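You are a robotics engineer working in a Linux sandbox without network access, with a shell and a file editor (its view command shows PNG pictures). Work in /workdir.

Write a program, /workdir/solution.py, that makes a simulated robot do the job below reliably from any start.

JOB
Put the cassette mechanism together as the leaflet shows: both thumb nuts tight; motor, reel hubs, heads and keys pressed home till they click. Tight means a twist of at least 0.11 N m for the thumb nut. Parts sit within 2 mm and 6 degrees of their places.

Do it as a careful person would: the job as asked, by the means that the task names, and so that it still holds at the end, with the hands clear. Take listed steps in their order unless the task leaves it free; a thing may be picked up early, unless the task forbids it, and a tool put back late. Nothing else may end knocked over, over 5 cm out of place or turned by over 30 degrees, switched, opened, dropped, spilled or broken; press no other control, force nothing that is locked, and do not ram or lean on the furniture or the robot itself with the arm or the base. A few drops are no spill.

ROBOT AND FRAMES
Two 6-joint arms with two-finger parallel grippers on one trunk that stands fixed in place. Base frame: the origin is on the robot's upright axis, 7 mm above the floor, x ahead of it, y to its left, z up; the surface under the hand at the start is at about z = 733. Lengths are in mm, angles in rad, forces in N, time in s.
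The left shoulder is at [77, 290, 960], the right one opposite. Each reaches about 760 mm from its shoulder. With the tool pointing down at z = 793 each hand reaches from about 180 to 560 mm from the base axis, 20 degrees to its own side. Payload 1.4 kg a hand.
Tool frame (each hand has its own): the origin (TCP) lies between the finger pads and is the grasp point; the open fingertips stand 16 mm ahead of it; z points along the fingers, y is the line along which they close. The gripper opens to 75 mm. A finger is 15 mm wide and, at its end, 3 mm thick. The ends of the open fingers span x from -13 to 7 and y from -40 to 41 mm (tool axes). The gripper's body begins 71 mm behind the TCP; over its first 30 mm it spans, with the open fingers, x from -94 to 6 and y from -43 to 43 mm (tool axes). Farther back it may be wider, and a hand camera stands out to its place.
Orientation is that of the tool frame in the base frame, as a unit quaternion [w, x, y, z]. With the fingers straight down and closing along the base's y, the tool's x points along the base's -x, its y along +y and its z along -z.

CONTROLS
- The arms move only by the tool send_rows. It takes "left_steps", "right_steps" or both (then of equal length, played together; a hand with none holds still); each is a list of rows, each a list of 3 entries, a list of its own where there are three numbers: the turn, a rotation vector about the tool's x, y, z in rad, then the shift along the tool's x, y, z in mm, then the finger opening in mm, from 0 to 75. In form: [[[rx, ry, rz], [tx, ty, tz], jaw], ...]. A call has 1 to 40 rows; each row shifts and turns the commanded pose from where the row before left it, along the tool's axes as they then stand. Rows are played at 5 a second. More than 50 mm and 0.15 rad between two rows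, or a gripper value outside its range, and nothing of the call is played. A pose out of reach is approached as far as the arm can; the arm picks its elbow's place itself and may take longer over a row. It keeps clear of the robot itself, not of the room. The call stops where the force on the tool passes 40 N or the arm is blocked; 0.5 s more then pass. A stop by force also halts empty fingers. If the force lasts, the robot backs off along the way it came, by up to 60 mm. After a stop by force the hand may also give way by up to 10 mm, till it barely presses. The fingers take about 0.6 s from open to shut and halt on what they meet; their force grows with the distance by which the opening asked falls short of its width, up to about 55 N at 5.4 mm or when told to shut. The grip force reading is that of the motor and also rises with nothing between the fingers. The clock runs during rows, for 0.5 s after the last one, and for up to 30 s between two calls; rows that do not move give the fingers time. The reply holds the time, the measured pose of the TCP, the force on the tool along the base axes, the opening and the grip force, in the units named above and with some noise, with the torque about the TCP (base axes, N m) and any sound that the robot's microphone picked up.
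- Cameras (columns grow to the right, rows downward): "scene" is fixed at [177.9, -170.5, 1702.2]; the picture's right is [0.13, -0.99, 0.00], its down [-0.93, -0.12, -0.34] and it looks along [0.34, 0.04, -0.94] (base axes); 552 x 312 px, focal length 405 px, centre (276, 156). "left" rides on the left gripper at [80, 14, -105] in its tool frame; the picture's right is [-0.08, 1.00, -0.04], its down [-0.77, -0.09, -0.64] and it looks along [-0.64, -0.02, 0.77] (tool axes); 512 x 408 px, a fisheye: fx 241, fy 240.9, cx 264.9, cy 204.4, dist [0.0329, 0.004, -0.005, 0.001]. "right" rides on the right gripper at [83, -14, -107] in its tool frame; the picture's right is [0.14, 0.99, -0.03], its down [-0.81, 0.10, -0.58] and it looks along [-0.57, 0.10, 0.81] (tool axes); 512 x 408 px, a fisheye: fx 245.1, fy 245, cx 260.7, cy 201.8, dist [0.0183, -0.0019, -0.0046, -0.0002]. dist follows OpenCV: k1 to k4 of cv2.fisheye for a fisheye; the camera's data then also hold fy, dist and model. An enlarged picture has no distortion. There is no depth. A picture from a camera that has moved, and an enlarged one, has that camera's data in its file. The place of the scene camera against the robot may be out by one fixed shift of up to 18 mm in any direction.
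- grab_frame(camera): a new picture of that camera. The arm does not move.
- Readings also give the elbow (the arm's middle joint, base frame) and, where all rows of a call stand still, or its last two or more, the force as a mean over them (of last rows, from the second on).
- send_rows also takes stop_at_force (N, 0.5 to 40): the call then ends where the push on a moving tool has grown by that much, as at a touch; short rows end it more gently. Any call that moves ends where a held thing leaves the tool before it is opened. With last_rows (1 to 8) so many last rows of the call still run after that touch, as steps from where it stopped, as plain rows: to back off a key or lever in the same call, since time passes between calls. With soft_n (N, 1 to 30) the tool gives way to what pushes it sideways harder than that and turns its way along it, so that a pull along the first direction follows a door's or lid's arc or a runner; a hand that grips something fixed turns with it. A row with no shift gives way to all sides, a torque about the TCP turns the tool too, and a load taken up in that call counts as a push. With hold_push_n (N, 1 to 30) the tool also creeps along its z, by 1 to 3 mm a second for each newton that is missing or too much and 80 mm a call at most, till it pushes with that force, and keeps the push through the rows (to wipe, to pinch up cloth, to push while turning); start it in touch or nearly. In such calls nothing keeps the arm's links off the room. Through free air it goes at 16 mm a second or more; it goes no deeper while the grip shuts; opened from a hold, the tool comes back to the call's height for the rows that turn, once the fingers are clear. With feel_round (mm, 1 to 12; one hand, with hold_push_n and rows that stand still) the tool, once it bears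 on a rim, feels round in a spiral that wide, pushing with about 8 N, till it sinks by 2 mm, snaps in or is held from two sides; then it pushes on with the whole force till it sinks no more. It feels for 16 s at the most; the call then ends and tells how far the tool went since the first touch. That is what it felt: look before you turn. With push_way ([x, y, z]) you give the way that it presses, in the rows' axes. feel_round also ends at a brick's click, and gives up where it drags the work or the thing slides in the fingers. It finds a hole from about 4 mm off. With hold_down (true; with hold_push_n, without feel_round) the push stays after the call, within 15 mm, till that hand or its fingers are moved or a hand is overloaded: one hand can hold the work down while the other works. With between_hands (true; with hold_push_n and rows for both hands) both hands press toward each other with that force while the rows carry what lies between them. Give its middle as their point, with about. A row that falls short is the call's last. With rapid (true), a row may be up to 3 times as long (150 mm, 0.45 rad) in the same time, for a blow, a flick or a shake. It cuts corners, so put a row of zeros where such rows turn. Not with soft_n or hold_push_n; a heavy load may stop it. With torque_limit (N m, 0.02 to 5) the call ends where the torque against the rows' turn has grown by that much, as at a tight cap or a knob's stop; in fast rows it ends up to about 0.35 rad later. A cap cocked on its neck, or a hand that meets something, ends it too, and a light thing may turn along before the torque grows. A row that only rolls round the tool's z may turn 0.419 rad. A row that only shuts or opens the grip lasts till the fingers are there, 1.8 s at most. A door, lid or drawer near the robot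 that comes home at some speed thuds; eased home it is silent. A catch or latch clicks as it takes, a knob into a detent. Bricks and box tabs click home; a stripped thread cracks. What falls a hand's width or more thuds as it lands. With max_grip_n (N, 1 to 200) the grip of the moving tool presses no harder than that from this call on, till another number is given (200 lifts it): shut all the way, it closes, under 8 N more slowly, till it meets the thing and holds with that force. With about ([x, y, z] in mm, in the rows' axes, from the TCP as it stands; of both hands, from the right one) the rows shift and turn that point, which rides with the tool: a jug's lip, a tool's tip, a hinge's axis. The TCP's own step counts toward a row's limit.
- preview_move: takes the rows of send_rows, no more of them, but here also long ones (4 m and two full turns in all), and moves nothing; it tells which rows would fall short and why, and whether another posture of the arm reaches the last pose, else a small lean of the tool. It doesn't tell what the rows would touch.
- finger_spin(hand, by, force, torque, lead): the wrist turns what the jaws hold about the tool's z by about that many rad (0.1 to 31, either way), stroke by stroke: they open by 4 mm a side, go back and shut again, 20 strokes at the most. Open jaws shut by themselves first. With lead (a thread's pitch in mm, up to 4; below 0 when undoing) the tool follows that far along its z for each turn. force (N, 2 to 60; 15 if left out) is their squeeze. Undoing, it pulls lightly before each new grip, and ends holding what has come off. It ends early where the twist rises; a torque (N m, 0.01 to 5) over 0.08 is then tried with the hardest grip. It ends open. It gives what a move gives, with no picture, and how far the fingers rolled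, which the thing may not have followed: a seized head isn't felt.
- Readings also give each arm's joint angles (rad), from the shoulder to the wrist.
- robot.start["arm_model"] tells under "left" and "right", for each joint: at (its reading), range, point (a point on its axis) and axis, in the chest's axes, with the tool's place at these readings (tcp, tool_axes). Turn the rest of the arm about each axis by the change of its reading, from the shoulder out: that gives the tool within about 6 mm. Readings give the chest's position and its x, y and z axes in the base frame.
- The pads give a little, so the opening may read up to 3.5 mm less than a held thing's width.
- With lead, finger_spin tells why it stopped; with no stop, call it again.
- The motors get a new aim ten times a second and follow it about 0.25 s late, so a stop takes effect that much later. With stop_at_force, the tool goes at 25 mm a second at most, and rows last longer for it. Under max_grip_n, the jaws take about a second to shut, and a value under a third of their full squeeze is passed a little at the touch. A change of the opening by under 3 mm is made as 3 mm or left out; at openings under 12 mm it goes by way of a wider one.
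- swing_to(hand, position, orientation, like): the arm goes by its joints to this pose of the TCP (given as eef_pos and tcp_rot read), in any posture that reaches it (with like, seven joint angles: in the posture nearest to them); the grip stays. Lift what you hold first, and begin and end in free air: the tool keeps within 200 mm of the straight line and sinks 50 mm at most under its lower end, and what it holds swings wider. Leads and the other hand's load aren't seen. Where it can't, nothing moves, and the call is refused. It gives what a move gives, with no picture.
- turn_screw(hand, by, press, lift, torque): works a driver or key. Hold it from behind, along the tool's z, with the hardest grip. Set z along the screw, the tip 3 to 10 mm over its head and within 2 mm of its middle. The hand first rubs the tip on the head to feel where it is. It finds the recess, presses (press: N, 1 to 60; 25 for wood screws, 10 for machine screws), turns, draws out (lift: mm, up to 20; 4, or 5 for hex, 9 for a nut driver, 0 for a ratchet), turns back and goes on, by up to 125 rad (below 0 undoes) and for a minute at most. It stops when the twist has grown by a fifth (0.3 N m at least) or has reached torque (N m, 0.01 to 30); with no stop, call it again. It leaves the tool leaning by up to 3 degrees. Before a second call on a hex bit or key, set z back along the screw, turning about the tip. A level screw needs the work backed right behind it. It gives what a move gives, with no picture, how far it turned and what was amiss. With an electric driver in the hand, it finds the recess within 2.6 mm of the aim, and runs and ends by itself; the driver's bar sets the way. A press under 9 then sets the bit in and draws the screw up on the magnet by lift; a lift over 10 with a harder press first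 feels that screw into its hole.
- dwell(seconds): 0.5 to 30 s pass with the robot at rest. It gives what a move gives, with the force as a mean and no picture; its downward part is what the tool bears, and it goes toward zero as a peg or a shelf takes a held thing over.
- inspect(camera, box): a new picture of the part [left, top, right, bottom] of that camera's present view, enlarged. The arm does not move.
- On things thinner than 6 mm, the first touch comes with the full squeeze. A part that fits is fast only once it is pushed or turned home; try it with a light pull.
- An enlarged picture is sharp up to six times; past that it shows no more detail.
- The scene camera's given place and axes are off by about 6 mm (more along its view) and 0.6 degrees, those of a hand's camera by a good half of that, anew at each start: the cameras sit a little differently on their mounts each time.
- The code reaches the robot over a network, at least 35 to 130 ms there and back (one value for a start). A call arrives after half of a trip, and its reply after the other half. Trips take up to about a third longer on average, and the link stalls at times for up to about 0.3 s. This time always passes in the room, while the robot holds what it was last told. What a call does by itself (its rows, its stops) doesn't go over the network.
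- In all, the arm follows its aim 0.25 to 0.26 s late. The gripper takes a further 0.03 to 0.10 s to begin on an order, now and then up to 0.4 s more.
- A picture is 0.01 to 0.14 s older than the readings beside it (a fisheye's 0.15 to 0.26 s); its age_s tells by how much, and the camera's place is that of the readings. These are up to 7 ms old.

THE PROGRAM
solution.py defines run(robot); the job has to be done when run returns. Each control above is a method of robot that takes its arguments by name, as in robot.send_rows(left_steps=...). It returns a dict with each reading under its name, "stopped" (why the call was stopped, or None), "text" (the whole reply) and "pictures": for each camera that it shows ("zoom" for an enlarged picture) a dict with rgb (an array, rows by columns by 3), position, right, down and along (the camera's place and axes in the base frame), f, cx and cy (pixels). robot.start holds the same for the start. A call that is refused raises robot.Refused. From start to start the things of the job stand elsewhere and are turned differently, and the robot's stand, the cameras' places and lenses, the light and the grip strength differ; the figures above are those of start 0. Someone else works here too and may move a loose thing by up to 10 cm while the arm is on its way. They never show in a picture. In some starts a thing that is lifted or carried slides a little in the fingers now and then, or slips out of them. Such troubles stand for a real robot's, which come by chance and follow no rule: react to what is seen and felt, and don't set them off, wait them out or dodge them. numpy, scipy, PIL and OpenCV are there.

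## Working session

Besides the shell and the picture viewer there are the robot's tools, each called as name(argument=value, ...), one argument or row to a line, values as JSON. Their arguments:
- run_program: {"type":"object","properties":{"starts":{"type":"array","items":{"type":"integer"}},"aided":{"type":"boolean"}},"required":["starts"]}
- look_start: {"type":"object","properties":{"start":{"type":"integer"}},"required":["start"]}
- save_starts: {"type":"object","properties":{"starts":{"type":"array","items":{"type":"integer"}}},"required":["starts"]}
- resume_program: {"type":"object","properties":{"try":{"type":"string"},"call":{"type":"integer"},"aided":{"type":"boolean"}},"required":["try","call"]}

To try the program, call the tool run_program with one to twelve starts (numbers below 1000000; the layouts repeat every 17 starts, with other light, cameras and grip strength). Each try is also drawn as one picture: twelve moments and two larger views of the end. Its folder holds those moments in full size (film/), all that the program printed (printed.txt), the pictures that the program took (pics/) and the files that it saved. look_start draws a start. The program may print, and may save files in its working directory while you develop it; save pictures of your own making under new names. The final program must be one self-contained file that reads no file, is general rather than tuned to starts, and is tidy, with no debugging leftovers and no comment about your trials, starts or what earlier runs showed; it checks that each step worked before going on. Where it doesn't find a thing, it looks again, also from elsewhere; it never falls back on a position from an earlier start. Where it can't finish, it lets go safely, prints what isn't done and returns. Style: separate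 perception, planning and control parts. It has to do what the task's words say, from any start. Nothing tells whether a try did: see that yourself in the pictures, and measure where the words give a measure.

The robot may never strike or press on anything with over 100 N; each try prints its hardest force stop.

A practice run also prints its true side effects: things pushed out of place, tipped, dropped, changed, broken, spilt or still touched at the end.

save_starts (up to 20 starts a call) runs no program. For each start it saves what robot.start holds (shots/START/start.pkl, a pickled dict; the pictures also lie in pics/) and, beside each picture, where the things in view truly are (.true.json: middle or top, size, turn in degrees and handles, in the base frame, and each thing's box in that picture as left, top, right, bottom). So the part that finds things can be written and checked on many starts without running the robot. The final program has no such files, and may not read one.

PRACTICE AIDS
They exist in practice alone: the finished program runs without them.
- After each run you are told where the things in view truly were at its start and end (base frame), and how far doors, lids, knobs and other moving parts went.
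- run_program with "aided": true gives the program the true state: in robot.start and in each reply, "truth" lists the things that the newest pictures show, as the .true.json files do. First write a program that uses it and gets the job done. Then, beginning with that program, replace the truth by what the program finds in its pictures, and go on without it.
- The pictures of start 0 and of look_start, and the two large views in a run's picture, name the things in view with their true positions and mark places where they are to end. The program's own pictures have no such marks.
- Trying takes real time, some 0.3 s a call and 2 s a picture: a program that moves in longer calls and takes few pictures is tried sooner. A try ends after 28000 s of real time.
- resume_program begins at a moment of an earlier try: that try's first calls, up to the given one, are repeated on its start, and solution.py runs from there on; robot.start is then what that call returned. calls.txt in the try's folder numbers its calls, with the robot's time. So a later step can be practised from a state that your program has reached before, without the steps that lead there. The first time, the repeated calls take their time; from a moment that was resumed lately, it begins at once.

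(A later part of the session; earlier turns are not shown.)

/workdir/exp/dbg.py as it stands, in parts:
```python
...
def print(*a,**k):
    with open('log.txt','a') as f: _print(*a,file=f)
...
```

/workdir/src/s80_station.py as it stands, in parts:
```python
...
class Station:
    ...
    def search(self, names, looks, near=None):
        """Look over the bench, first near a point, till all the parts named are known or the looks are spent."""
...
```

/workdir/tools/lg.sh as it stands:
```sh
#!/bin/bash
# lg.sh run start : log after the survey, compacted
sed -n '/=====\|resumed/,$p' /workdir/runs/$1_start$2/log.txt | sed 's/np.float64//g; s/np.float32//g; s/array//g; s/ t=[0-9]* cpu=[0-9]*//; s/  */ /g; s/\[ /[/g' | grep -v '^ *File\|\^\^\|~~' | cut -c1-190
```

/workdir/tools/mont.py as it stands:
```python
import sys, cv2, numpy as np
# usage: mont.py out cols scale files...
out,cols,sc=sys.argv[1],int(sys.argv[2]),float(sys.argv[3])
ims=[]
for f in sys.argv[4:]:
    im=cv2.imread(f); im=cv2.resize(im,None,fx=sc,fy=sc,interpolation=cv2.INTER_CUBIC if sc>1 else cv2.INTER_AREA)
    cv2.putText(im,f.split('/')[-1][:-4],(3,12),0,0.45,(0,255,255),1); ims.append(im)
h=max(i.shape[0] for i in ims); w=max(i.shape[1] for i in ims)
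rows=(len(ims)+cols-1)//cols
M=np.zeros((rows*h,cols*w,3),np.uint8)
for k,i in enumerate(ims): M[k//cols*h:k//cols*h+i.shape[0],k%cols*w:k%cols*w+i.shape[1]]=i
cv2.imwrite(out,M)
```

View /tmp/m.png

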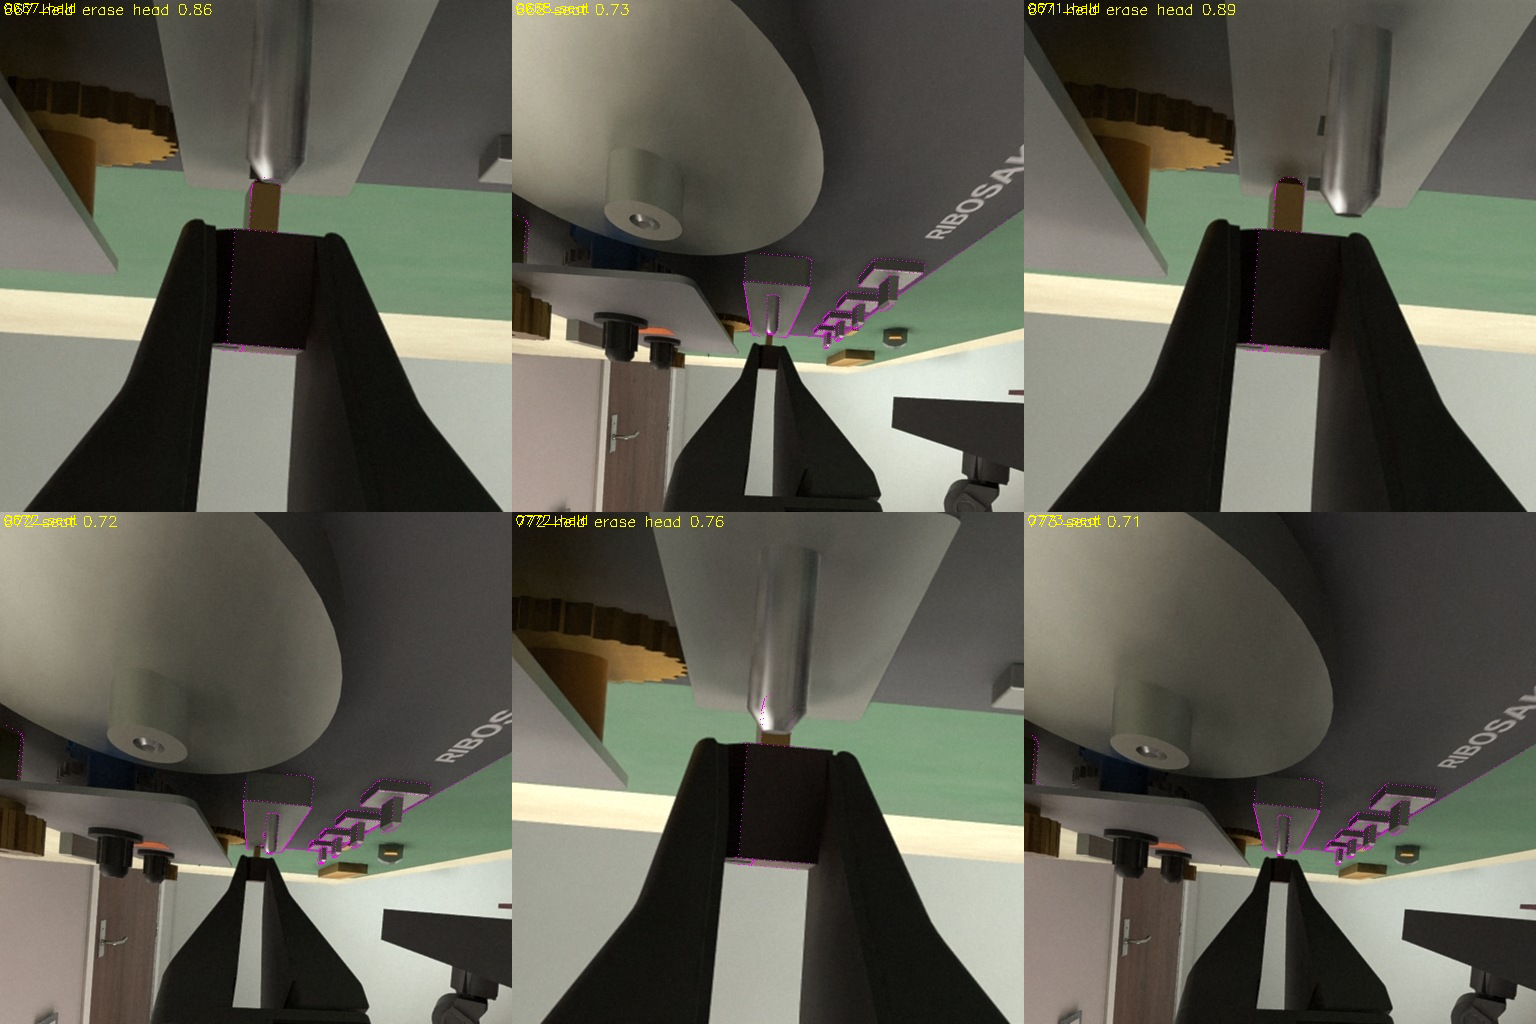

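```bash
cd /workdir && cat > tools/taps.py <<'EOF'
import sys,glob,re,numpy as np
def vec(s): return np.array(s.split(),float)
pat=sys.argv[2] if len(sys.argv)>2 else ''
rows=[]
for f in sorted(glob.glob(f'/workdir/runs/{sys.argv[1]}_*/log.txt')):
    txt=open(f).read()
    for blk in re.split(r'(?m)^#\d+ t=\d+ cpu=\d+ ===== ',txt)[1:]:
        name=blk.split('\n')[0]
        if not re.search(pat,name): continue
        for c in blk.split(' PLAN ')[1:]:
            n=re.search(r'nearness (\S+)',c)
            if not n or ' seat ' not in c: continue
            c=c.split('CHECK')[0]; out=[]; L=c.split('\n'); nd=0
            for i,l in enumerate(L):
                if ' desc ' in l: nd+=1
                if ' fingers ' in l and '0 ->' not in l.replace('.0 ->',''): break
                if ' sink ' in l:
                    d=vec(re.search(r'sink \[(.*?)\]',l)[1]); s=f'{np.hypot(*d[:2]):.1f}/{-d[2]:.1f}'
                    for m in L[i+1:]:
                        if ' desc ' in m or ' fingers ' in m: break
                        if 'snap' in m: s+=' SNAP'
                        if ' seat ' in m and 'OFF' in m: o=vec(re.search(r'OFF \[(.*?)\]',m)[1]); s+=f'({o[0]:.1f} {o[1]:.1f} {o[2]:.1f})'
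                    out.append(s)
            rows.append((int(name.split()[0]),f'{name[:12]:12} {f.split("start")[1][:-8]} n={n[1]:4} d{nd} '+' | '.join(out)))
for r in sorted(rows): print(r[1][:260])
EOF
python3 tools/taps.py 029
```

```text
0 reel gear  35 n=1.6  d3 0.1/6.3(-0.8 -0.2 18.7)
0 reel gear  38 n=2.0  d3 0.9/5.6(-0.8 -0.2 8.2)
0 reel gear  39 n=1.7  d3 0.4/5.3(-0.6 -0.2 8.4)
0 reel gear  44 n=0.8  d2 0.5/5.9(-0.3 -0.2 6.5)
0 reel gear  45 n=0.0  d3 0.8/5.8(0.1 0.1 21.2)
0 reel gear  46 n=0.9  d7 0.7/6.9(-0.0 0.1 5.8)
1 reel gear  35 n=1.8  d2 1.1/5.2(-0.7 -0.0 4.0)
1 reel gear  38 n=1.3  d5 0.7/6.0(-0.6 0.3 21.1)
1 reel gear  39 n=1.2  d3 0.4/4.6(-2.0 2.0 7.4) | 0.1/6.5(-0.3 0.0 22.0)
1 reel gear  44 n=0.6  d3 0.3/3.8(0.3 0.0 8.0)
1 reel gear  45 n=1.3  d4 0.2/5.8(-1.0 0.5 7.2)
1 reel gear  46 n=1.3  d3 0.1/4.3(-0.1 -0.3 20.8)
2 idler gear 35 n=0.7  d2 0.5/4.9(0.1 0.1 8.5)
2 idler gear 38 n=1.4  d4 0.8/1.8(-0.3 0.4 -0.3)
2 idler gear 39 n=0.7  d2 0.7/4.4(0.6 0.1 1.1)
2 idler gear 44 n=1.7  d2 0.6/1.9(-0.1 -0.4 0.5)
2 idler gear 45 n=-0.1 d4 0.6/6.8(0.2 -0.1 7.1)
2 idler gear 46 n=0.9  d5 1.1/6.4(0.7 0.5 7.4)
3 cam gear   35 n=1.2  d2 0.5/2.7(-2.1 1.0 -2.0)
3 cam gear   38 n=1.7  d4 0.7/6.3(-0.6 -0.2 8.8)
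3 cam gear   39 n=1.2  d2 0.4/7.3(-0.5 0.1 6.9)
3 cam gear   44 n=1.0  d5 0.3/5.4(-0.1 -0.0 8.1)
3 cam gear   45 n=1.8  d4 0.8/7.0(-0.3 -0.3 7.7)
3 cam gear   46 n=0.9  d4 1.0/5.6(-0.1 1.5 11.3) | 0.4/4.2(-1.2 -0.5 -0.8)
4 motor      35 n=0.7  d6 0.1/2.3(0.2 -0.8 -0.9) SNAP
4 motor      38 n=1.0  d9 0.4/5.3(0.7 0.5 2.5) SNAP
4 motor      39 n=2.0  d9 2.1/6.2(-1.7 -0.1 1.3)
4 motor      44 n=1.7  d9 1.5/5.4(-1.4 -0.1 5.0) SNAP
4 motor      45 n=1.5  d3 1.2/2.9(-1.8 0.4 -0.5)
5 flywheel   35 n=1.2  d3 0.2/6.4(-0.6 -0.2 -0.6)
5 flywheel   38 n=1.8  d5 0.6/0.9(-0.4 0.2 9.3)
5 flywheel   39 n=-0.0 d3 0.7/3.3(0.9 0.4 7.1)
5 flywheel   44 n=0.6  d6 0.8/8.1(-0.1 0.1 8.5)
5 flywheel   45 n=0.0  d2 0.5/2.3(-0.5 0.5 5.6)
6 deck plate 35 n=1.2  d2 0.4/3.6(-0.3 -0.3 2.0)
6 deck plate 38 n=0.8  d4 1.1/4.5(-0.4 0.5 4.0)
6 deck plate 39 n=1.0  d2 0.3/6.3(0.3 -0.0 4.9)
6 deck plate 44 n=0.0  d10 1.6/3.2(-0.0 1.2 9.8) | 1.1/5.8(-0.5 -0.7 0.8)
6 deck plate 45 n=0.7  d3 0.3/3.6(-1.7 0.4 0.3)
7 thumb nut  35 n=0.6  d3 0.5/5.5(-0.3 -0.0 3.6)
7 thumb nut  38 n=-0.4 d2 0.4/6.4(0.2 0.6 5.5)
7 thumb nut  39 n=0.6  d2 0.4/6.3(-0.6 0.3 2.7)
7 thumb nut  44 n=0.7  d2 0.9/6.6(-1.1 -0.1 4.2)
7 thumb nut  45 n=0.1  d4 0.7/6.4(0.5 -0.2 4.9)
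8 thumb nut  35 n=0.8  d2 0.9/7.8(-0.4 0.3 3.4)
8 thumb nut  38 n=0.5  d2 0.6/2.6(-0.1 -0.1 4.9)
8 thumb nut  39 n=-0.2 d2 0.8/5.5(0.1 0.3 4.1)
8 thumb nut  44 n=0.7  d3 0.9/6.7(-0.6 0.3 3.0)
8 thumb nut  45 n=-0.8 d4 1.0/3.2(0.4 0.2 4.8)
9 reel hub   35 n=-0.3 d2 0.4/7.0(0.5 0.2 4.1) SNAP
9 reel hub   38 n=0.7  d5 1.0/4.7(0.1 0.1 0.1) SNAP
9 reel hub   39 n=0.1  d2 0.4/6.0(-0.2 0.0 5.2) SNAP
9 reel hub   44 n=0.7  d3 1.0/6.4(-0.2 0.2 4.0) SNAP
9 reel hub   45 n=-0.8 d2 1.4/1.8 SNAP
10 reel hub  35 n=0.3  d2 0.3/6.4(0.1 -0.1 4.0) SNAP
10 reel hub  38 n=0.8  d3 0.4/4.7(-0.1 -0.0 5.0) SNAP
10 reel hub  39 n=1.1  d3 0.8/5.4(-0.9 0.8 -0.1) SNAP
10 reel hub  44 n=0.6  d3 0.5/4.3(-0.2 0.7 0.6) SNAP
10 reel hub  45 n=-0.4 d2 0.6/8.9(-0.1 0.4 4.0) SNAP
11 erase hea 35 n=1.8  d16 3.1/2.0(-1.4 2.6 5.4) | 3.7/1.9(-2.4 3.1 5.5) | 3.0/1.8(-0.9 3.6 5.8) | 1.1/2.6(-2.0 -0.4 4.8) | 3.1/1.5(-2.1 3.8 5.8) | 3.9/1.3(-1.8 2.2 5.4) | 3.9/1.3(-2.0 2.6 5.6) | 3.3/1.7(-0.0 3.0 5.4) | 0.8/2.0(-2.6 -0.3 4.9) | 0.6/8.5
11 erase hea 35 n=2.0  d13 3.6/0.7(-1.9 3.9 5.5) | 0.6/1.3(-0.7 -0.4 5.6)(-0.5 -0.4 5.8) | 2.2/2.4(-0.4 3.1 5.5) | 0.6/2.5(-2.4 -0.3 4.8) | 3.6/2.3(-2.4 4.3 5.9) | 0.6/2.6(-0.8 -0.4 5.7)(0.8 -0.4 5.7) | 3.0/2.2(-0.8 3.5 5.5) | 3.3/2.0 | 0.6/6.2
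11 erase hea 35 n=2.2  d30 3.7/1.7(-2.1 4.0 5.2) | 1.8/1.4(-1.1 1.4 5.5)(-0.1 1.3 5.6) | 1.0/2.3(-0.1 0.7 5.5)(1.6 0.5 5.1) | 1.0/2.3(-1.2 0.3 5.5)(-3.0 0.0 1.4)
11 erase hea 38 n=1.5  d12 1.8/1.7(-0.6 1.0 6.2)(-4.9 1.3 5.9) | 0.9/0.0(0.4 0.0 5.9)(0.4 0.0 5.9) | 2.3/1.1(0.2 2.5 6.1) | 0.8/2.0(-1.2 0.1 4.5) SNAP
11 erase hea 39 n=-0.0 d7 0.5/1.9(-0.8 0.1 5.0) SNAP
11 erase hea 44 n=2.2  d13 0.8/2.1(-0.7 -0.0 5.5)(-0.6 0.1 5.6) | 3.1/1.7(-2.0 2.6 5.7) | 2.7/0.9(-0.4 1.8 5.8)(0.7 1.3 5.7) | 0.4/2.1(-1.6 0.3 4.9) SNAP
11 erase hea 45 n=0.7  d3 1.2/2.8(-0.7 -0.0 4.8) SNAP
12 play head 38 n=1.4  d6 0.8/1.0(-0.4 -0.1 4.7) SNAP
12 play head 39 n=0.6  d13 1.2/2.1(0.1 -0.0 4.7) SNAP
12 play head 39 n=1.5  d4 0.8/3.1 | 1.0/4.9
12 play head 39 n=1.5  d6 1.2/2.1 | 0.1/6.5
12 play head 39 n=1.7  d2 0.8/1.9 | 0.5/5.2
12 play head 44 n=2.0  d8 0.4/2.2(0.0 1.1 0.9) SNAP
12 play head 45 n=1.1  d5 0.9/2.6(-0.0 0.2 5.2) SNAP
13 pinch rol 39 n=0.1  d4 1.2/3.5(0.5 0.2 0.4)
13 pinch rol 44 n=1.6  d3 0.7/6.3(-1.1 0.1 7.4)
13 pinch rol 45 n=-1.2 d7 0.8/2.3(-1.4 0.8 11.7) | 1.1/1.0(1.8 0.1 2.6)
14 stop key  39 n=0.2  d3 1.1/1.1(0.5 -0.1 2.0) SNAP
14 stop key  44 n=0.1  d3 0.8/3.4(1.4 -0.1 -0.4) SNAP
14 stop key  45 n=-0.0 d4 0.8/5.2(0.6 -0.4 1.4) SNAP
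15 play key  39 n=0.7  d2 0.5/6.7(0.3 0.1 2.2) SNAP
15 play key  44 n=1.1  d4 0.1/2.9(0.4 -0.4 0.8) SNAP
15 play key  45 n=1.0  d2 0.3/7.0(-0.2 0.3 2.2)
16 wind key  39 n=0.1  d3 0.5/2.5(-0.8 0.5 7.9) SNAP
16 wind key  44 n=0.6  d5 0.7/3.2(-1.4 -0.0 -1.5) SNAP
16 wind key  45 n=-0.0 d4 1.1/2.0(0.3 -0.2 0.4) SNAP
17 record ke 39 n=-0.0 d6 1.1/3.4(-0.6 -0.0 -0.5) SNAP
17 record ke 44 n=1.5  d2 0.4/2.7(-1.2 -0.7 5.8) SNAP
17 record ke 45 n=-0.1 d4 0.2/3.3(-0.9 -0.1 -0.8) SNAP
```

```bash
cd /workdir && tools/lg.sh 029 39 | sed -n '/===== 12/,/===== 13/p' | grep -v "spot\|tile\|push 10" | cut -c1-130 | grep -B5 "again" | head -30; cd runs/029_start39/ov; F=""; for n in $(grep -B1 "chassis can't" ../log.txt | grep -o '^#[0-9]*' | tr -d '#'); do F="$F $(printf %04d $((n-2)))_seat.jpg $(printf %04d $((n+1)))_held.jpg $(printf %04d $((n+2)))_seat.jpg"; done; echo $F; python3 /workdir/tools/mont.py /tmp/m.png 3 0.9 $(echo $F | cut -d' ' -f1-6); sed -n 110,239p /workdir/src/s40*
```

```text
#826 desc [-0. 0.1 0.1] Fz -0.1
#828 seat 0.7 ch [0. -0.1 0. ] OFF [-0.27 0.02 7.18] [0. -0. 0.1]
#829 sink [-0.2 0.8 -1.9] F [-1.1 -1.5 3. ]
#830 wiggle 5 [1. -2.6 -2. ] F [-4.5 -1. 3.1]
#831 held 0.74 [0. 0. -0.3] [-0. -1. -0.]
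play head: the chassis can't be made out; trying again
--
#859 held 0.79 [0. -0. -0.2] [-0. -1. -0.]
#860 seat 0.68 ch [-0.3 -0.1 0. ] OFF [0.41 0.67 8.68] [0.3 0.8 -0.1]
#861 sink [-0.3 0.7 -3.1] F [-2. -1.3 2. ]
#862 wiggle 5 [0.6 -2.4 -2.2] F [-2.3 0.3 3.3]
#863 held 0.73 [-0.1 -0.3 -0.1] [2. -1. 2.]
play head: the chassis can't be made out; trying again
--
#897 desc [-0.2 -0.2 -0.1] Fz 0.8
#898 held 0.77 [-0. -0.2 -0.1] [1. -1. 1.]
#899 seat 0.71 ch [-0.2 -0. -0.1] OFF [0.34 -0. 7.2 ] [-0.3 1. -1.3]
#900 sink [-0.3 1.2 -2.1] F [-0.7 -1.5 3.6]
#901 wiggle 5 [1.9 -2.7 -1.3] F [-0.7 0.6 2.6]
play head: the chassis can't be made out; trying again
0829_seat.jpg 0832_held.jpg 0833_seat.jpg 0861_seat.jpg 0864_held.jpg 0865_seat.jpg 0899_seat.jpg 0902_held.jpg 0903_seat.jpg
        square = ((gx * nx + gy * ny) ** 2).sum(2)
        askew = ((gy * nx - gx * ny) ** 2).sum(2)
        return np.sqrt(square) * (square / (square + askew + 1e-9)) ** 2 / noise


def grown(mask, radius):
    return cv2.dilate(mask, cv2.getStructuringElement(cv2.MORPH_ELLIPSE, (2 * round(radius) + 1,) * 2))


def outline(view, model, frame, most=None):
    """Visible edge points of a model: their numbers, pixels, picture normals and lengths (px)."""
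    chosen = model.visible_edges(apply(inv(frame), view.eye), most)
    points = apply(frame, model.points[chosen])
    pixels = view.project(points)
    keep = view.shows(pixels)
    keep[keep] = ~view.screened(points[keep])
    chosen, points, pixels = chosen[keep], points[keep], pixels[keep]
    run = (view.project(points + 0.01 * model.tangents[chosen] @ frame[:3, :3].T) - pixels) * 100
    return chosen, pixels, unit(run)[:, ::-1] * (1, -1), np.linalg.norm(run, axis=1) * model.lengths[chosen]


def nearest_edges(view, pixels, normals, reach):
    """Offset along each normal to the likeliest edge within reach, and the belief in it (0..1)."""
    blur = 0.9 if reach < 7 else 1.6
    steps = np.linspace(-reach - 1, reach + 1, 2 * int(min(reach + 4, 30)) + 1)
    profile = view.edge_profiles(pixels, normals, steps, blur)
    before, here, after = profile[:, :-2], profile[:, 1:-1], profile[:, 2:]
    belief = here ** 2 / (here ** 2 + 16) * ((here >= before) & (here > after) & (here > 2))
    best = (belief * here ** 0.15 * np.exp(-1.5 * (steps[1:-1] / reach) ** 2)).argmax(1)
    pick = np.arange(len(pixels)), best
    bend = np.minimum(before[pick] - 2 * here[pick] + after[pick], -1e-6)
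    return steps[best + 1] + 0.5 * (before[pick] - after[pick]) / bend * (steps[1] - steps[0]), belief[pick]


def stiffness(turns, shifts, frame=np.eye(4)):
    """Information matrix of a guessed frame that is good to so many rad and mm along the axes it is given in."""
    change = np.kron(np.eye(2), frame[:3, :3])
    return change.T / np.r_[np.broadcast_to(turns, 3), np.broadcast_to(shifts, 3)] ** 2 @ change


def edge_equations(view, model, frame, reach, most):
    """For each edge point: how a step [turn, shift, growth] moves it, its offset, belief and weight."""
    chosen, pixels, normals, lengths = outline(view, model, frame, most)
    if len(chosen) < 3:
        return np.zeros((0, 7)), np.zeros(0), np.zeros(0), np.zeros(0)
    offsets, belief = nearest_edges(view, pixels, normals, reach)
    relative = inv(view.frame) @ frame
    own = model.points[chosen]
    local = apply(relative, own)
    pull = np.c_[normals, -(normals * local[:, :2]).sum(1) / local[:, 2]] * (view.focal / local[:, 2:])
    pull = pull @ relative[:3, :3]
    rows = np.c_[np.cross(own, pull), pull, (own * pull).sum(1)]
    return rows, np.where(belief > 0, offsets, 0), belief, np.minimum(lengths / 4, 1)


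def fit(views, model, frame, prior, reaches=(8, 5, 3, 2, 2), anchor=None, most=700, resize=False):
    """Pull a model's edges onto those of the views; prior ties the pose to the anchor."""
    anchor = frame if anchor is None else anchor
    tie = np.zeros((7, 7))
    tie[:6, :6], tie[6, 6] = prior, 1e2 if resize else 1e14
    scale, result = 1.0, Fit(frame, 0.0, 0, 9.0, prior, 1.0)
    for reach in reaches:
        sized = model.scaled(scale) if resize else model
        rows, offsets, belief, size = (np.concatenate(column) for column in zip(
            *[edge_equations(view, sized, frame, reach, most) for view in views]))
        if len(rows) < 12:
            return result._replace(support=0.0)
        back = np.r_[step_between(frame, anchor), 0]
        step = np.zeros(7)
        for width in np.array([0.8, 0.5, 0.3, 0.25]) * reach:
            weight = belief * size / (1 + ((offsets - rows @ step) / width) ** 2) ** 2 / (0.4 * reach) ** 2
            information = (rows.T * weight) @ rows + tie
            step = np.linalg.solve(information, (rows.T * weight) @ offsets + tie @ back)
        frame, scale = nudge(frame, step), scale * (1 + step[6])
        left = offsets - rows @ step
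        agree = belief * size * np.exp(-0.5 * (left / 1.2) ** 2)
        result = Fit(frame, agree.sum() / size.sum(), agree.sum(),
                     np.sqrt((agree * left ** 2).sum() / (agree.sum() + 1e-9)), information[:6, :6], scale)
    return result


class EdgeMap:
    """Coarse maps of edges by direction around a point, for trying many poses quickly.
    Poses are shifted on their level, or else across the view."""

    DIRECTIONS, SIZE = 12, 192

    def __init__(self, view, point, cell, level=True):
        self.view, self.level = view, level
        self.pitch = max(1.0, cell * view.pixels_per_mm(point))
        self.corner = view.project(point) - self.pitch * self.SIZE / 2
        across, down, noise = view.slopes(0.9 if self.pitch < 2.5 else 1.6)
        xx, xy, yy = (across * across).sum(2), (across * down).sum(2), (down * down).sum(2)
        strength = (xx + yy) / (xx + yy + 30 * noise ** 2)
        grow = np.ones((int(self.pitch * 1.5) | 1,) * 2, np.uint8)
        grid = np.c_[np.eye(2) * self.pitch, self.corner]
        maps = []
        for angle in np.arange(self.DIRECTIONS) * np.pi / self.DIRECTIONS:
            c, s = float(np.cos(angle)), float(np.sin(angle))
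            share = (c * c * xx + 2 * c * s * xy + s * s * yy) / (xx + yy + 1e-6)
            coarse = cv2.warpAffine(cv2.dilate(strength * cv2.pow(share, 6), grow), grid, (self.SIZE,) * 2,
                                    flags=cv2.WARP_INVERSE_MAP | cv2.INTER_LINEAR)
            maps.append(cv2.GaussianBlur(coarse, (0, 0), 0.8))
        self.maps = np.array(maps)
        self.maps -= 0.5 * self.maps.mean(0)

    def place(self, model, frame, span):
        """The best shift of a model by up to span cells: (score, shifted frame)."""
        _, pixels, normals, lengths = outline(self.view, model, frame, 260)
        cells = np.round((pixels - self.corner) / self.pitch).astype(int) - span
        usable = ((cells >= 0) & (cells < self.SIZE - 2 * span)).all(1)
        if usable.sum() < 15:
            return -1.0, frame
        direction = np.round(heading(normals.T) / np.pi * self.DIRECTIONS).astype(int) % self.DIRECTIONS
        windows = np.lib.stride_tricks.sliding_window_view(self.maps, (2 * span + 1,) * 2, (1, 2))
        in_sight = len(pixels) / len(model.visible_edges(apply(inv(frame), self.view.eye), 260))
        weights = (min(1, 2 * in_sight) * lengths[usable] / lengths.sum()).astype(np.float32)
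        scores = np.tensordot(weights, windows[direction[usable], cells[usable, 1], cells[usable, 0]], 1)
        row, column = np.unravel_index(scores.argmax(), scores.shape)
        middle = apply(frame, model.middle)
        aim = self.view.project(middle) + self.pitch * np.array([column - span, row - span])
        ray, normal = self.view.rays(aim), EZ if self.level else middle - self.view.eye
        target = self.view.eye + ray * ((middle - self.view.eye) @ normal) / (ray @ normal)
        return scores.max(), shift(target - middle) @ frame

    def best(self, model, frames, span, count):
        placed = sorted((self.place(model, frame, span) for frame in frames), key=lambda p: -p[0])
        return placed[:count]

[ WARN:0@0.008] global loadsave.cpp:275 findDecoder imread_('0829_seat.jpg'): can't open/read file: check file path/integrity
Traceback (most recent call last):
  File "/workdir/tools/mont.py", line 6, in <module>
    im=cv2.imread(f); im=cv2.resize(im,None,fx=sc,fy=sc,interpolation=cv2.INTER_CUBIC if sc>1 else cv2.INTER_AREA)
                         ~~~~~~~~~~^^^^^^^^^^^^^^^^^^^^^^^^^^^^^^^^^^^^^^^^^^^^^^^^^^^^^^^^^^^^^^^^^^^^^^^^^^^^^^^
cv2.error: OpenCV(4.12.0) /io/opencv/modules/imgproc/src/resize.cpp:4208: error: (-215:Assertion failed) !ssize.empty() in function 'resize'
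```

View /tmp/m.png

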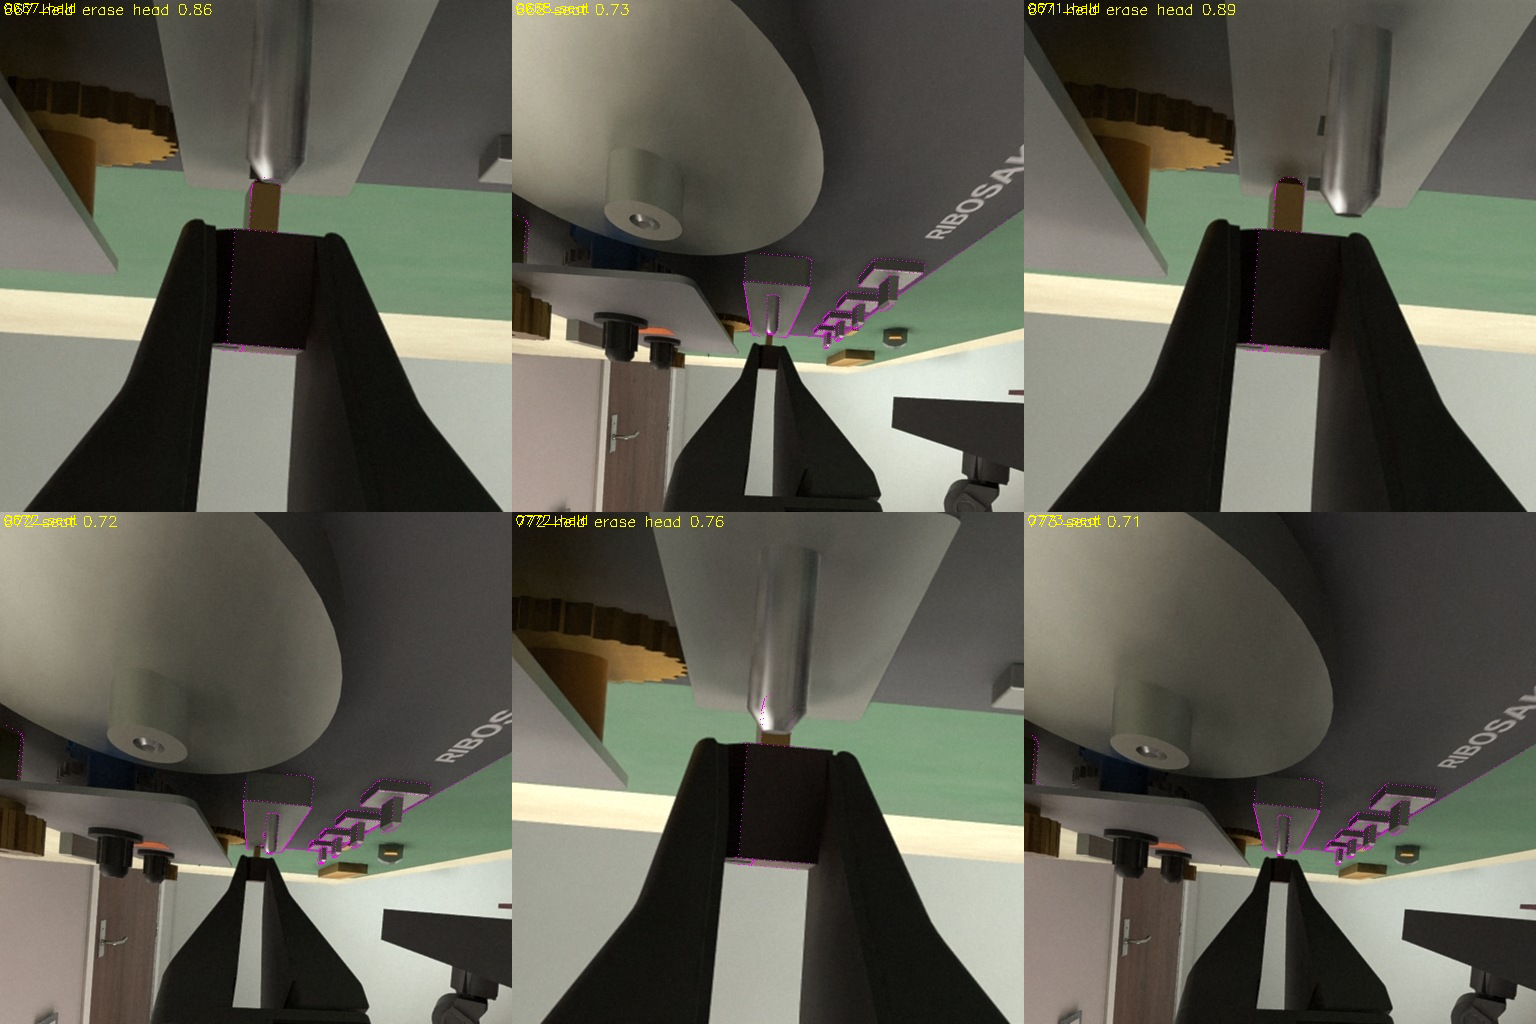

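```bash
cd /workdir/runs/029_start39/ov; python3 /workdir/tools/mont.py /tmp/m.png 3 1 0828_seat.jpg 0832_seat.jpg 0864_seat.jpg; ls ../pics | tail -3; ls ../pics | wc -l; du -sh /workdir/runs; df -h /workdir | tail -1
```

```text
998_zoom.png
999_zoom.json
999_zoom.png
710
4.4G	/workdir/runs
/dev/vda        252G  6.4G   75G   8% /
```

View /tmp/m.png

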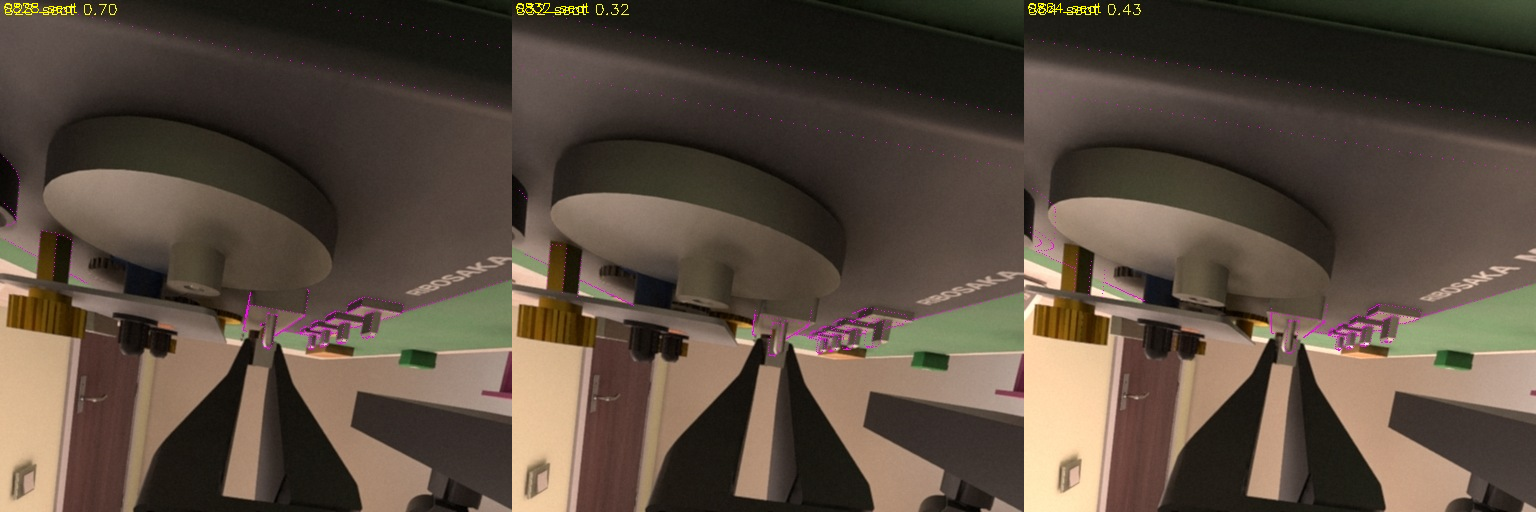

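```bash
cd /workdir && grep -h "again" runs/029_start38/log.txt | cut -c1-170; tools/lg.sh 029 38 | grep -v "spot\|tile\|push 10" | grep -B14 -A14 "REPLY stopped" | cut -c1-150 | head -120
```

```text
idler gear: the left arm was stopped: stopped in row 1 (left hand): the force on the tool passed its limit at 40 N (the readings are from after the stop); the commanded p
idler gear: the left arm was stopped: stopped in row 1 (left hand): the force on the tool passed its limit at 40 N (the readings are from after the stop); the commanded p
idler gear: the idler gear isn't in the fingers as it should be; trying again
idler gear: the right arm was stopped: stopped in row 3 (right hand): the held thing left the tool; the commanded pose is now the measured one; trying again
pinch roller: the pinch roller isn't where it was; trying again
pinch roller: the pinch roller isn't where it was; trying again
pinch roller: the pinch roller isn't where it was; trying again
pinch roller: the pinch roller isn't where it was; trying again
#142 seat 0.76 ch [0.5 -0.2 0.3] OFF [1.52 1.96 34.26] [-0. 0.3 -0.4]
#143 desc [0.2 0.2 -1. ] Fz 0.7
#144 sink [0.6 -0.3 -6. ] F [0.8 -0.3 0.5]
#146 seat 0.75 ch [0.4 0.2 0.1] OFF [-0.6 0.3 21.12] [-0.1 0.1 0. ]
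#149 fingers 15.6 -> 16.0 [-0.5 0.7 -0.2]
#151 lying 0.79 [-0.3 0.5 0.5] [-0. 0. 0.]
#152 seat 0.74 ch [0.6 0.4 -0. ] OFF [-0.42 0.22 -0.26] [0.2 -0.1 -0.1]
#152 CHECK proud 0.22 fast False truth [[468.0, -2.0, 754.0], [462.0, 40.0, 754.0]]
reel gear: fitted
#152 ===== 2 idler gear
#152 PLAN idler gear [529.83 336.46 729.25] ('left', (10.9), (20.9), 'cost', (2.3), 'tilt', 15, None)
#155 lying 0.63 [0.5 -0.2 -2.3] [0. 0. -0.]
#156 desc [-0.7 0.7 -0. ] Fz 1.3
#157 lying 0.56 [-0.2 -0. 0.1] [-0. -0. 0.]
 #158 REPLY stopped in row 1 (left hand): the force on the tool passed its limit at 40 N (the readings are from after the stop); the commanded pose is
idler gear: the left arm was stopped: stopped in row 1 (left hand): the force on the tool passed its limit at 40 N (the readings are from after the st
 #159 REPLY None ['stops so far: 1, the hardest at 40 N']
 #160 REPLY None ['stops so far: 1, the hardest at 40 N']
 #161 REPLY None ['stops so far: 1, the hardest at 40 N']
 #162 REPLY None ['stops so far: 1, the hardest at 40 N']
 #163 REPLY None ['stops so far: 1, the hardest at 40 N']
#163 sink [0. 0. -2.9] F [-0.5 0. 4.2]
 #164 REPLY None ['stops so far: 1, the hardest at 40 N']
 #165 REPLY None ['stops so far: 1, the hardest at 40 N']
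#165 fingers 16.0 -> 15.6 [-0. -0. 0.]
 #166 REPLY None ['stops so far: 1, the hardest at 40 N']
 #167 REPLY None ['stops so far: 1, the hardest at 40 N']
#168 PLAN idler gear [409.69 182.32 738.26] ('left', (10.9), (20.9), 'cost', (1.7), 'tilt', 0, None)
 #169 REPLY None ['stops so far: 1, the hardest at 40 N']
 #170 REPLY None ['stops so far: 1, the hardest at 40 N']
#171 lying 0.87 [1.5 -0.3 -1.1] [0. 0. -0.]
 #172 REPLY None ['stops so far: 1, the hardest at 40 N']
#172 desc [-0.3 -0.9 -0.2] Fz 1.1
#173 lying 0.84 [-0.2 0. -0.2] [-0. -0. 0.]
 #174 REPLY stopped in row 1 (left hand): the force on the tool passed its limit at 40 N (the readings are from after the stop); the commanded pose is
idler gear: the left arm was stopped: stopped in row 1 (left hand): the force on the tool passed its limit at 40 N (the readings are from after the st
 #175 REPLY None ['stops so far: 2, the hardest at 40 N']
 #176 REPLY None ['stops so far: 2, the hardest at 40 N']
 #177 REPLY None ['stops so far: 2, the hardest at 40 N']
 #178 REPLY None ['stops so far: 2, the hardest at 40 N']
 #179 REPLY None ['stops so far: 2, the hardest at 40 N']
#179 sink [0.1 -0.1 -4.1] F [-1.1 1.6 4.6]
 #180 REPLY None ['stops so far: 2, the hardest at 40 N']
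 #181 REPLY None ['stops so far: 2, the hardest at 40 N']
#181 fingers 15.4 -> 14.8 [0.2 -0.8 0.7]
 #182 REPLY None ['stops so far: 2, the hardest at 40 N']
 #183 REPLY None ['stops so far: 2, the hardest at 40 N']
 #185 REPLY None ['stops so far: 2, the hardest at 40 N']
#186 PLAN idler gear [300.04 94.44 738.2 ] ('right', (10.9), (20.9), 'cost', (1.8), 'tilt', 0, None)
--
#217 desc [-0. 1. 0.6] Fz 1.1
 #218 REPLY None ['stops so far: 2, the hardest at 40 N']
#218 desc [-1. 0.3 -1.7] Fz 0.5
 #219 REPLY None ['stops so far: 2, the hardest at 40 N']
#219 desc [-0. -0.1 -1.7] Fz 0.5
 #220 REPLY None ['stops so far: 2, the hardest at 40 N']
#220 sink [0.8 0.1 -1.8] F [-0.5 0.1 1.4]
 #221 REPLY None ['stops so far: 2, the hardest at 40 N']
#221 wiggle 5 [-0.8 -3.5 -11.5] F [0.7 1.3 0.6]
#223 seat 0.75 ch [-0.3 -3.3 0.2] OFF [-0.26 0.36 -0.31] [-0.6 0.4 -0.2]
 #224 REPLY None ['stops so far: 2, the hardest at 40 N']
 #225 REPLY None ['stops so far: 2, the hardest at 40 N']
 #226 REPLY None ['stops so far: 2, the hardest at 40 N']
#226 fingers 16.0 -> 17.1 [0.6 -0.2 -0.5]
 #227 REPLY stopped in row 3 (right hand): the held thing left the tool; the commanded pose is now the measured one ['stops so far: 2, the hardest at 
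idler gear: the right arm was stopped: stopped in row 3 (right hand): the held thing left the tool; the commanded pose is now the measured one; trying
 #228 REPLY None ['stops so far: 2, the hardest at 40 N']
 #229 REPLY None ['stops so far: 2, the hardest at 40 N']
 #231 REPLY None ['stops so far: 2, the hardest at 40 N']
#232 lying 0.86 [0.7 -0.6 -1.4] [0. -0. -0.]
#232 FARCHECK -0.5418840611681666
#232 PLAN idler gear [460.57 -29.43 745.93] ('left', (10.9), (20.9), 'cost', (1.9), 'tilt', -7, None)
 #233 REPLY None ['stops so far: 2, the hardest at 40 N']
 #234 REPLY None ['stops so far: 2, the hardest at 40 N']
 #235 REPLY None ['stops so far: 2, the hardest at 40 N']
#236 lying 0.76 [0.1 2. -0.3] [-0. 1. -0.]
 #237 REPLY None ['stops so far: 2, the hardest at 40 N']
#237 desc [-0.5 0.5 -0.8] Fz 0.9
#238 lying 0.72 [-0.1 -0.1 -0.3] [-0. -0. -0.]
--
 #603 REPLY None ['stops so far: 2, the hardest at 40 N']
#603 desc [0.9 0.9 0.2] Fz 0.2
 #604 REPLY None ['stops so far: 2, the hardest at 40 N']
#604 fingers 0 -> 17.5 [0. 0. -0.5]
 #605 REPLY None ['stops so far: 2, the hardest at 40 N']
#605 turn False 165 F [2. -1.7 0.4] Mz 0.0 z 780.6
 #606 REPLY None ['stops so far: 2, the hardest at 40 N']
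 #607 REPLY None ['stops so far: 2, the hardest at 40 N']
#607 fingers 29.1 -> 29.3 [-0.5 0.5 -0.3]
 #608 REPLY None ['stops so far: 2, the hardest at 40 N']
 #609 REPLY None ['stops so far: 2, the hardest at 40 N']
#609 desc [0.7 1.1 0.3] Fz 1.1
 #610 REPLY None ['stops so far: 2, the hardest at 40 N']
#610 fingers 0 -> 16.7 [0.7 0.2 -1. ]
 #611 REPLY stopped in row 18 (left hand): the torque grew by the amount asked; the commanded pose is now the measured one ['stops so far: 2, the hard
#611 turn True 135 F [-0.2 0.6 -0.3] Mz -0.07 z 780.5
 #612 REPLY None ['stops so far: 2, the hardest at 40 N']
 #613 REPLY None ['stops so far: 2, the hardest at 40 N']
#613 fingers 29.1 -> 28.9 [0.1 0.3 0. ]
 #614 REPLY None ['stops so far: 2, the hardest at 40 N']
 #615 REPLY None ['stops so far: 2, the hardest at 40 N']
#615 desc [2.7 1.5 1.1] Fz 0.5
 #616 REPLY None ['stops so far: 2, the hardest at 40 N']
#616 desc [0.4 -0.3 -0.1] Fz 0.4
 #617 REPLY None ['stops so far: 2, the hardest at 40 N']
#617 fingers 0 -> 16.7 [0.2 0.6 -0.7]
 #618 REPLY stopped in row 3 (left hand): the torque grew by the amount asked; the commanded pose is now the measured one ['stops so far: 2, the harde
#618 turn True 4 F [0. 1.1 -1.3] Mz -0.06 z 781.3
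 #619 REPLY None ['stops so far: 2, the hardest at 40 N']
 #620 REPLY None ['stops so far: 2, the hardest at 40 N']
#620 fingers 29.1 -> 28.5 [0. -0.2 0.4]
 #621 REPLY None ['stops so far: 2, the hardest at 40 N']
#622 lying 0.78 [0.2 0. 5.7] [-0. 0. 0.]
#623 seat 0.84 ch [0.6 0.4 0.6] OFF [-0.3 -0.18 -0.89] [0.4 0.3 -0.1]
#623 CHECK proud -0.28 fast True truth [[391.0, 125.0, 745.0], [466.0, 74.0, 769.0]]
thumb nut: fitted
#623 ===== 8 thumb nut
#623 PLAN thumb nut [391.76 125.38 738.07] ('left', (19.1), (29.1), 'cost', (1.5), 'tilt', 15, None)
 #624 REPLY None ['stops so far: 2, the hardest at 40 N']
 #625 REPLY None ['stops so far: 2, the hardest at 40 N']
```

```bash
cd /workdir && tools/lg.sh 029 44 | grep -v "tile\|push 10" | grep -B7 -A9 "trying again" | cut -c1-150 | head -60
```

```text
#159 PLAN idler gear [379.38 60.27 747.37] ('right', (10.7), (20.7), 'cost', (1.8), 'tilt', 0, None)
#163 lying 0.84 [1.5 -0.8 -0.6] [0. 0. -0.]
#164 desc [-1.3 1.2 -0.3] Fz 0.2
#165 desc [-0.8 0.6 -0.2] Fz 0.6
#166 lying 0.81 [-0.4 0.5 0.4] [-0. 0. 0.]
#167 fingers 0 -> 16.0 [0.3 -0.5 -1.8]
#167 nearness 0.9 grip 55.9
idler gear: the idler gear isn't in the fingers as it should be; trying again
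#173 sink [0.8 0.1 -4.6] F [-0.9 -0.6 3.9]
#175 fingers 22.5 -> 22.0 [1.2 -0.2 -0.5]
#178 spot [361. -161. 754.] idler gear 0.77 up [0. 0. 1.] (([-0.13, -0.55, -0.29]), 0)
#178 PLAN idler gear [361.87 -160.53 747.36] ('right', (10.7), (20.7), 'cost', (1.7), 'tilt', 0, None)
#181 lying 0.83 [0.3 -0.3 -0.3] [0. 0. -0.]
#182 desc [-0.2 -0.3 0. ] Fz 0.8
#183 lying 0.78 [-0. 0.1 -0.2] [0. 0. 0.]
#184 fingers 0 -> 16.4 [-0.9 -0.1 -1.3]
#184 nearness 1.2 grip 56.1
idler gear: the idler gear isn't in the fingers as it should be; trying again
#190 sink [0.9 -0.5 -5.9] F [-0.3 0.2 3.7]
#192 fingers 22.9 -> 23.2 [0.2 -0.5 0.3]
#197 spot [361. -280. 754.] idler gear 0.8 up [0. -0. 1.] (([0.65, -1.9 , -0.25]), 0)
#197 PLAN idler gear [360.66 -280.9 747.39] ('right', (10.7), (20.7), 'cost', (1.7), 'tilt', 0, None)
#200 lying 0.83 [0.4 0.9 -1.1] [0. 0. -0.]
#201 desc [-0.9 -0.5 -0.2] Fz 0.9
#202 lying 0.79 [0.1 -0.1 -0. ] [0. 0. 0.]
#203 fingers 0 -> 16.0 [0.5 0.1 -0.4]
#203 nearness 1.7 grip 56.0
--
#776 wiggle 5 [-1.3 -1. -0.9] F [0. 0.9 4.2]
#777 held 0.76 [4.1 -0.8 2. ] [-1. 3. -1.]
#778 seat 0.64 ch [0.7 -1. -1.1] OFF [0.01 1.15 0.86] [0.3 1.4 1.7]
#780 push 14.0 tool [458.75 17. 779.55] F [-0.5 0.2 9.3]
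 #781 REPLY None ['heard: snap']
#784 fingers 16.9 -> 18.0 [-0. 1. -0.6]
 #785 REPLY stopped in row 4 (left hand): the held thing left the tool; the commanded pose is now the measured one ['stopped in row 4 (left hand): the
play head: the left arm was stopped: stopped in row 4 (left hand): the held thing left the tool; the commanded pose is now the measured one; trying ag
#790 lying 0.92 [-0. 0.1 -3.1] [-2. 1. -3.]
#790 FARCHECK 1.755420018539371
#790 PLAN play head [459.46 5.38 762.87] ('left', (14.6), (24.6), 'cost', (1.2), 'tilt', 7, None)
#793 lying 0.87 [-0.6 0.5 -0.9] [-1. -1. -3.]
#794 desc [0.2 -0.1 -0.1] Fz 0.9
#795 lying 0.87 [-0. -0.3 0.1] [0. 0. 0.]
#796 fingers 0 -> 13.6 [0.2 0.3 -0.9]
#797 wiggle 6 [-0.5 -0.4 -1.1] F [1.9 -0.4 4.1]
#799 push 14.0 tool [454.68 6.59 778.48] F [-5.8 4.5 10.9]
```

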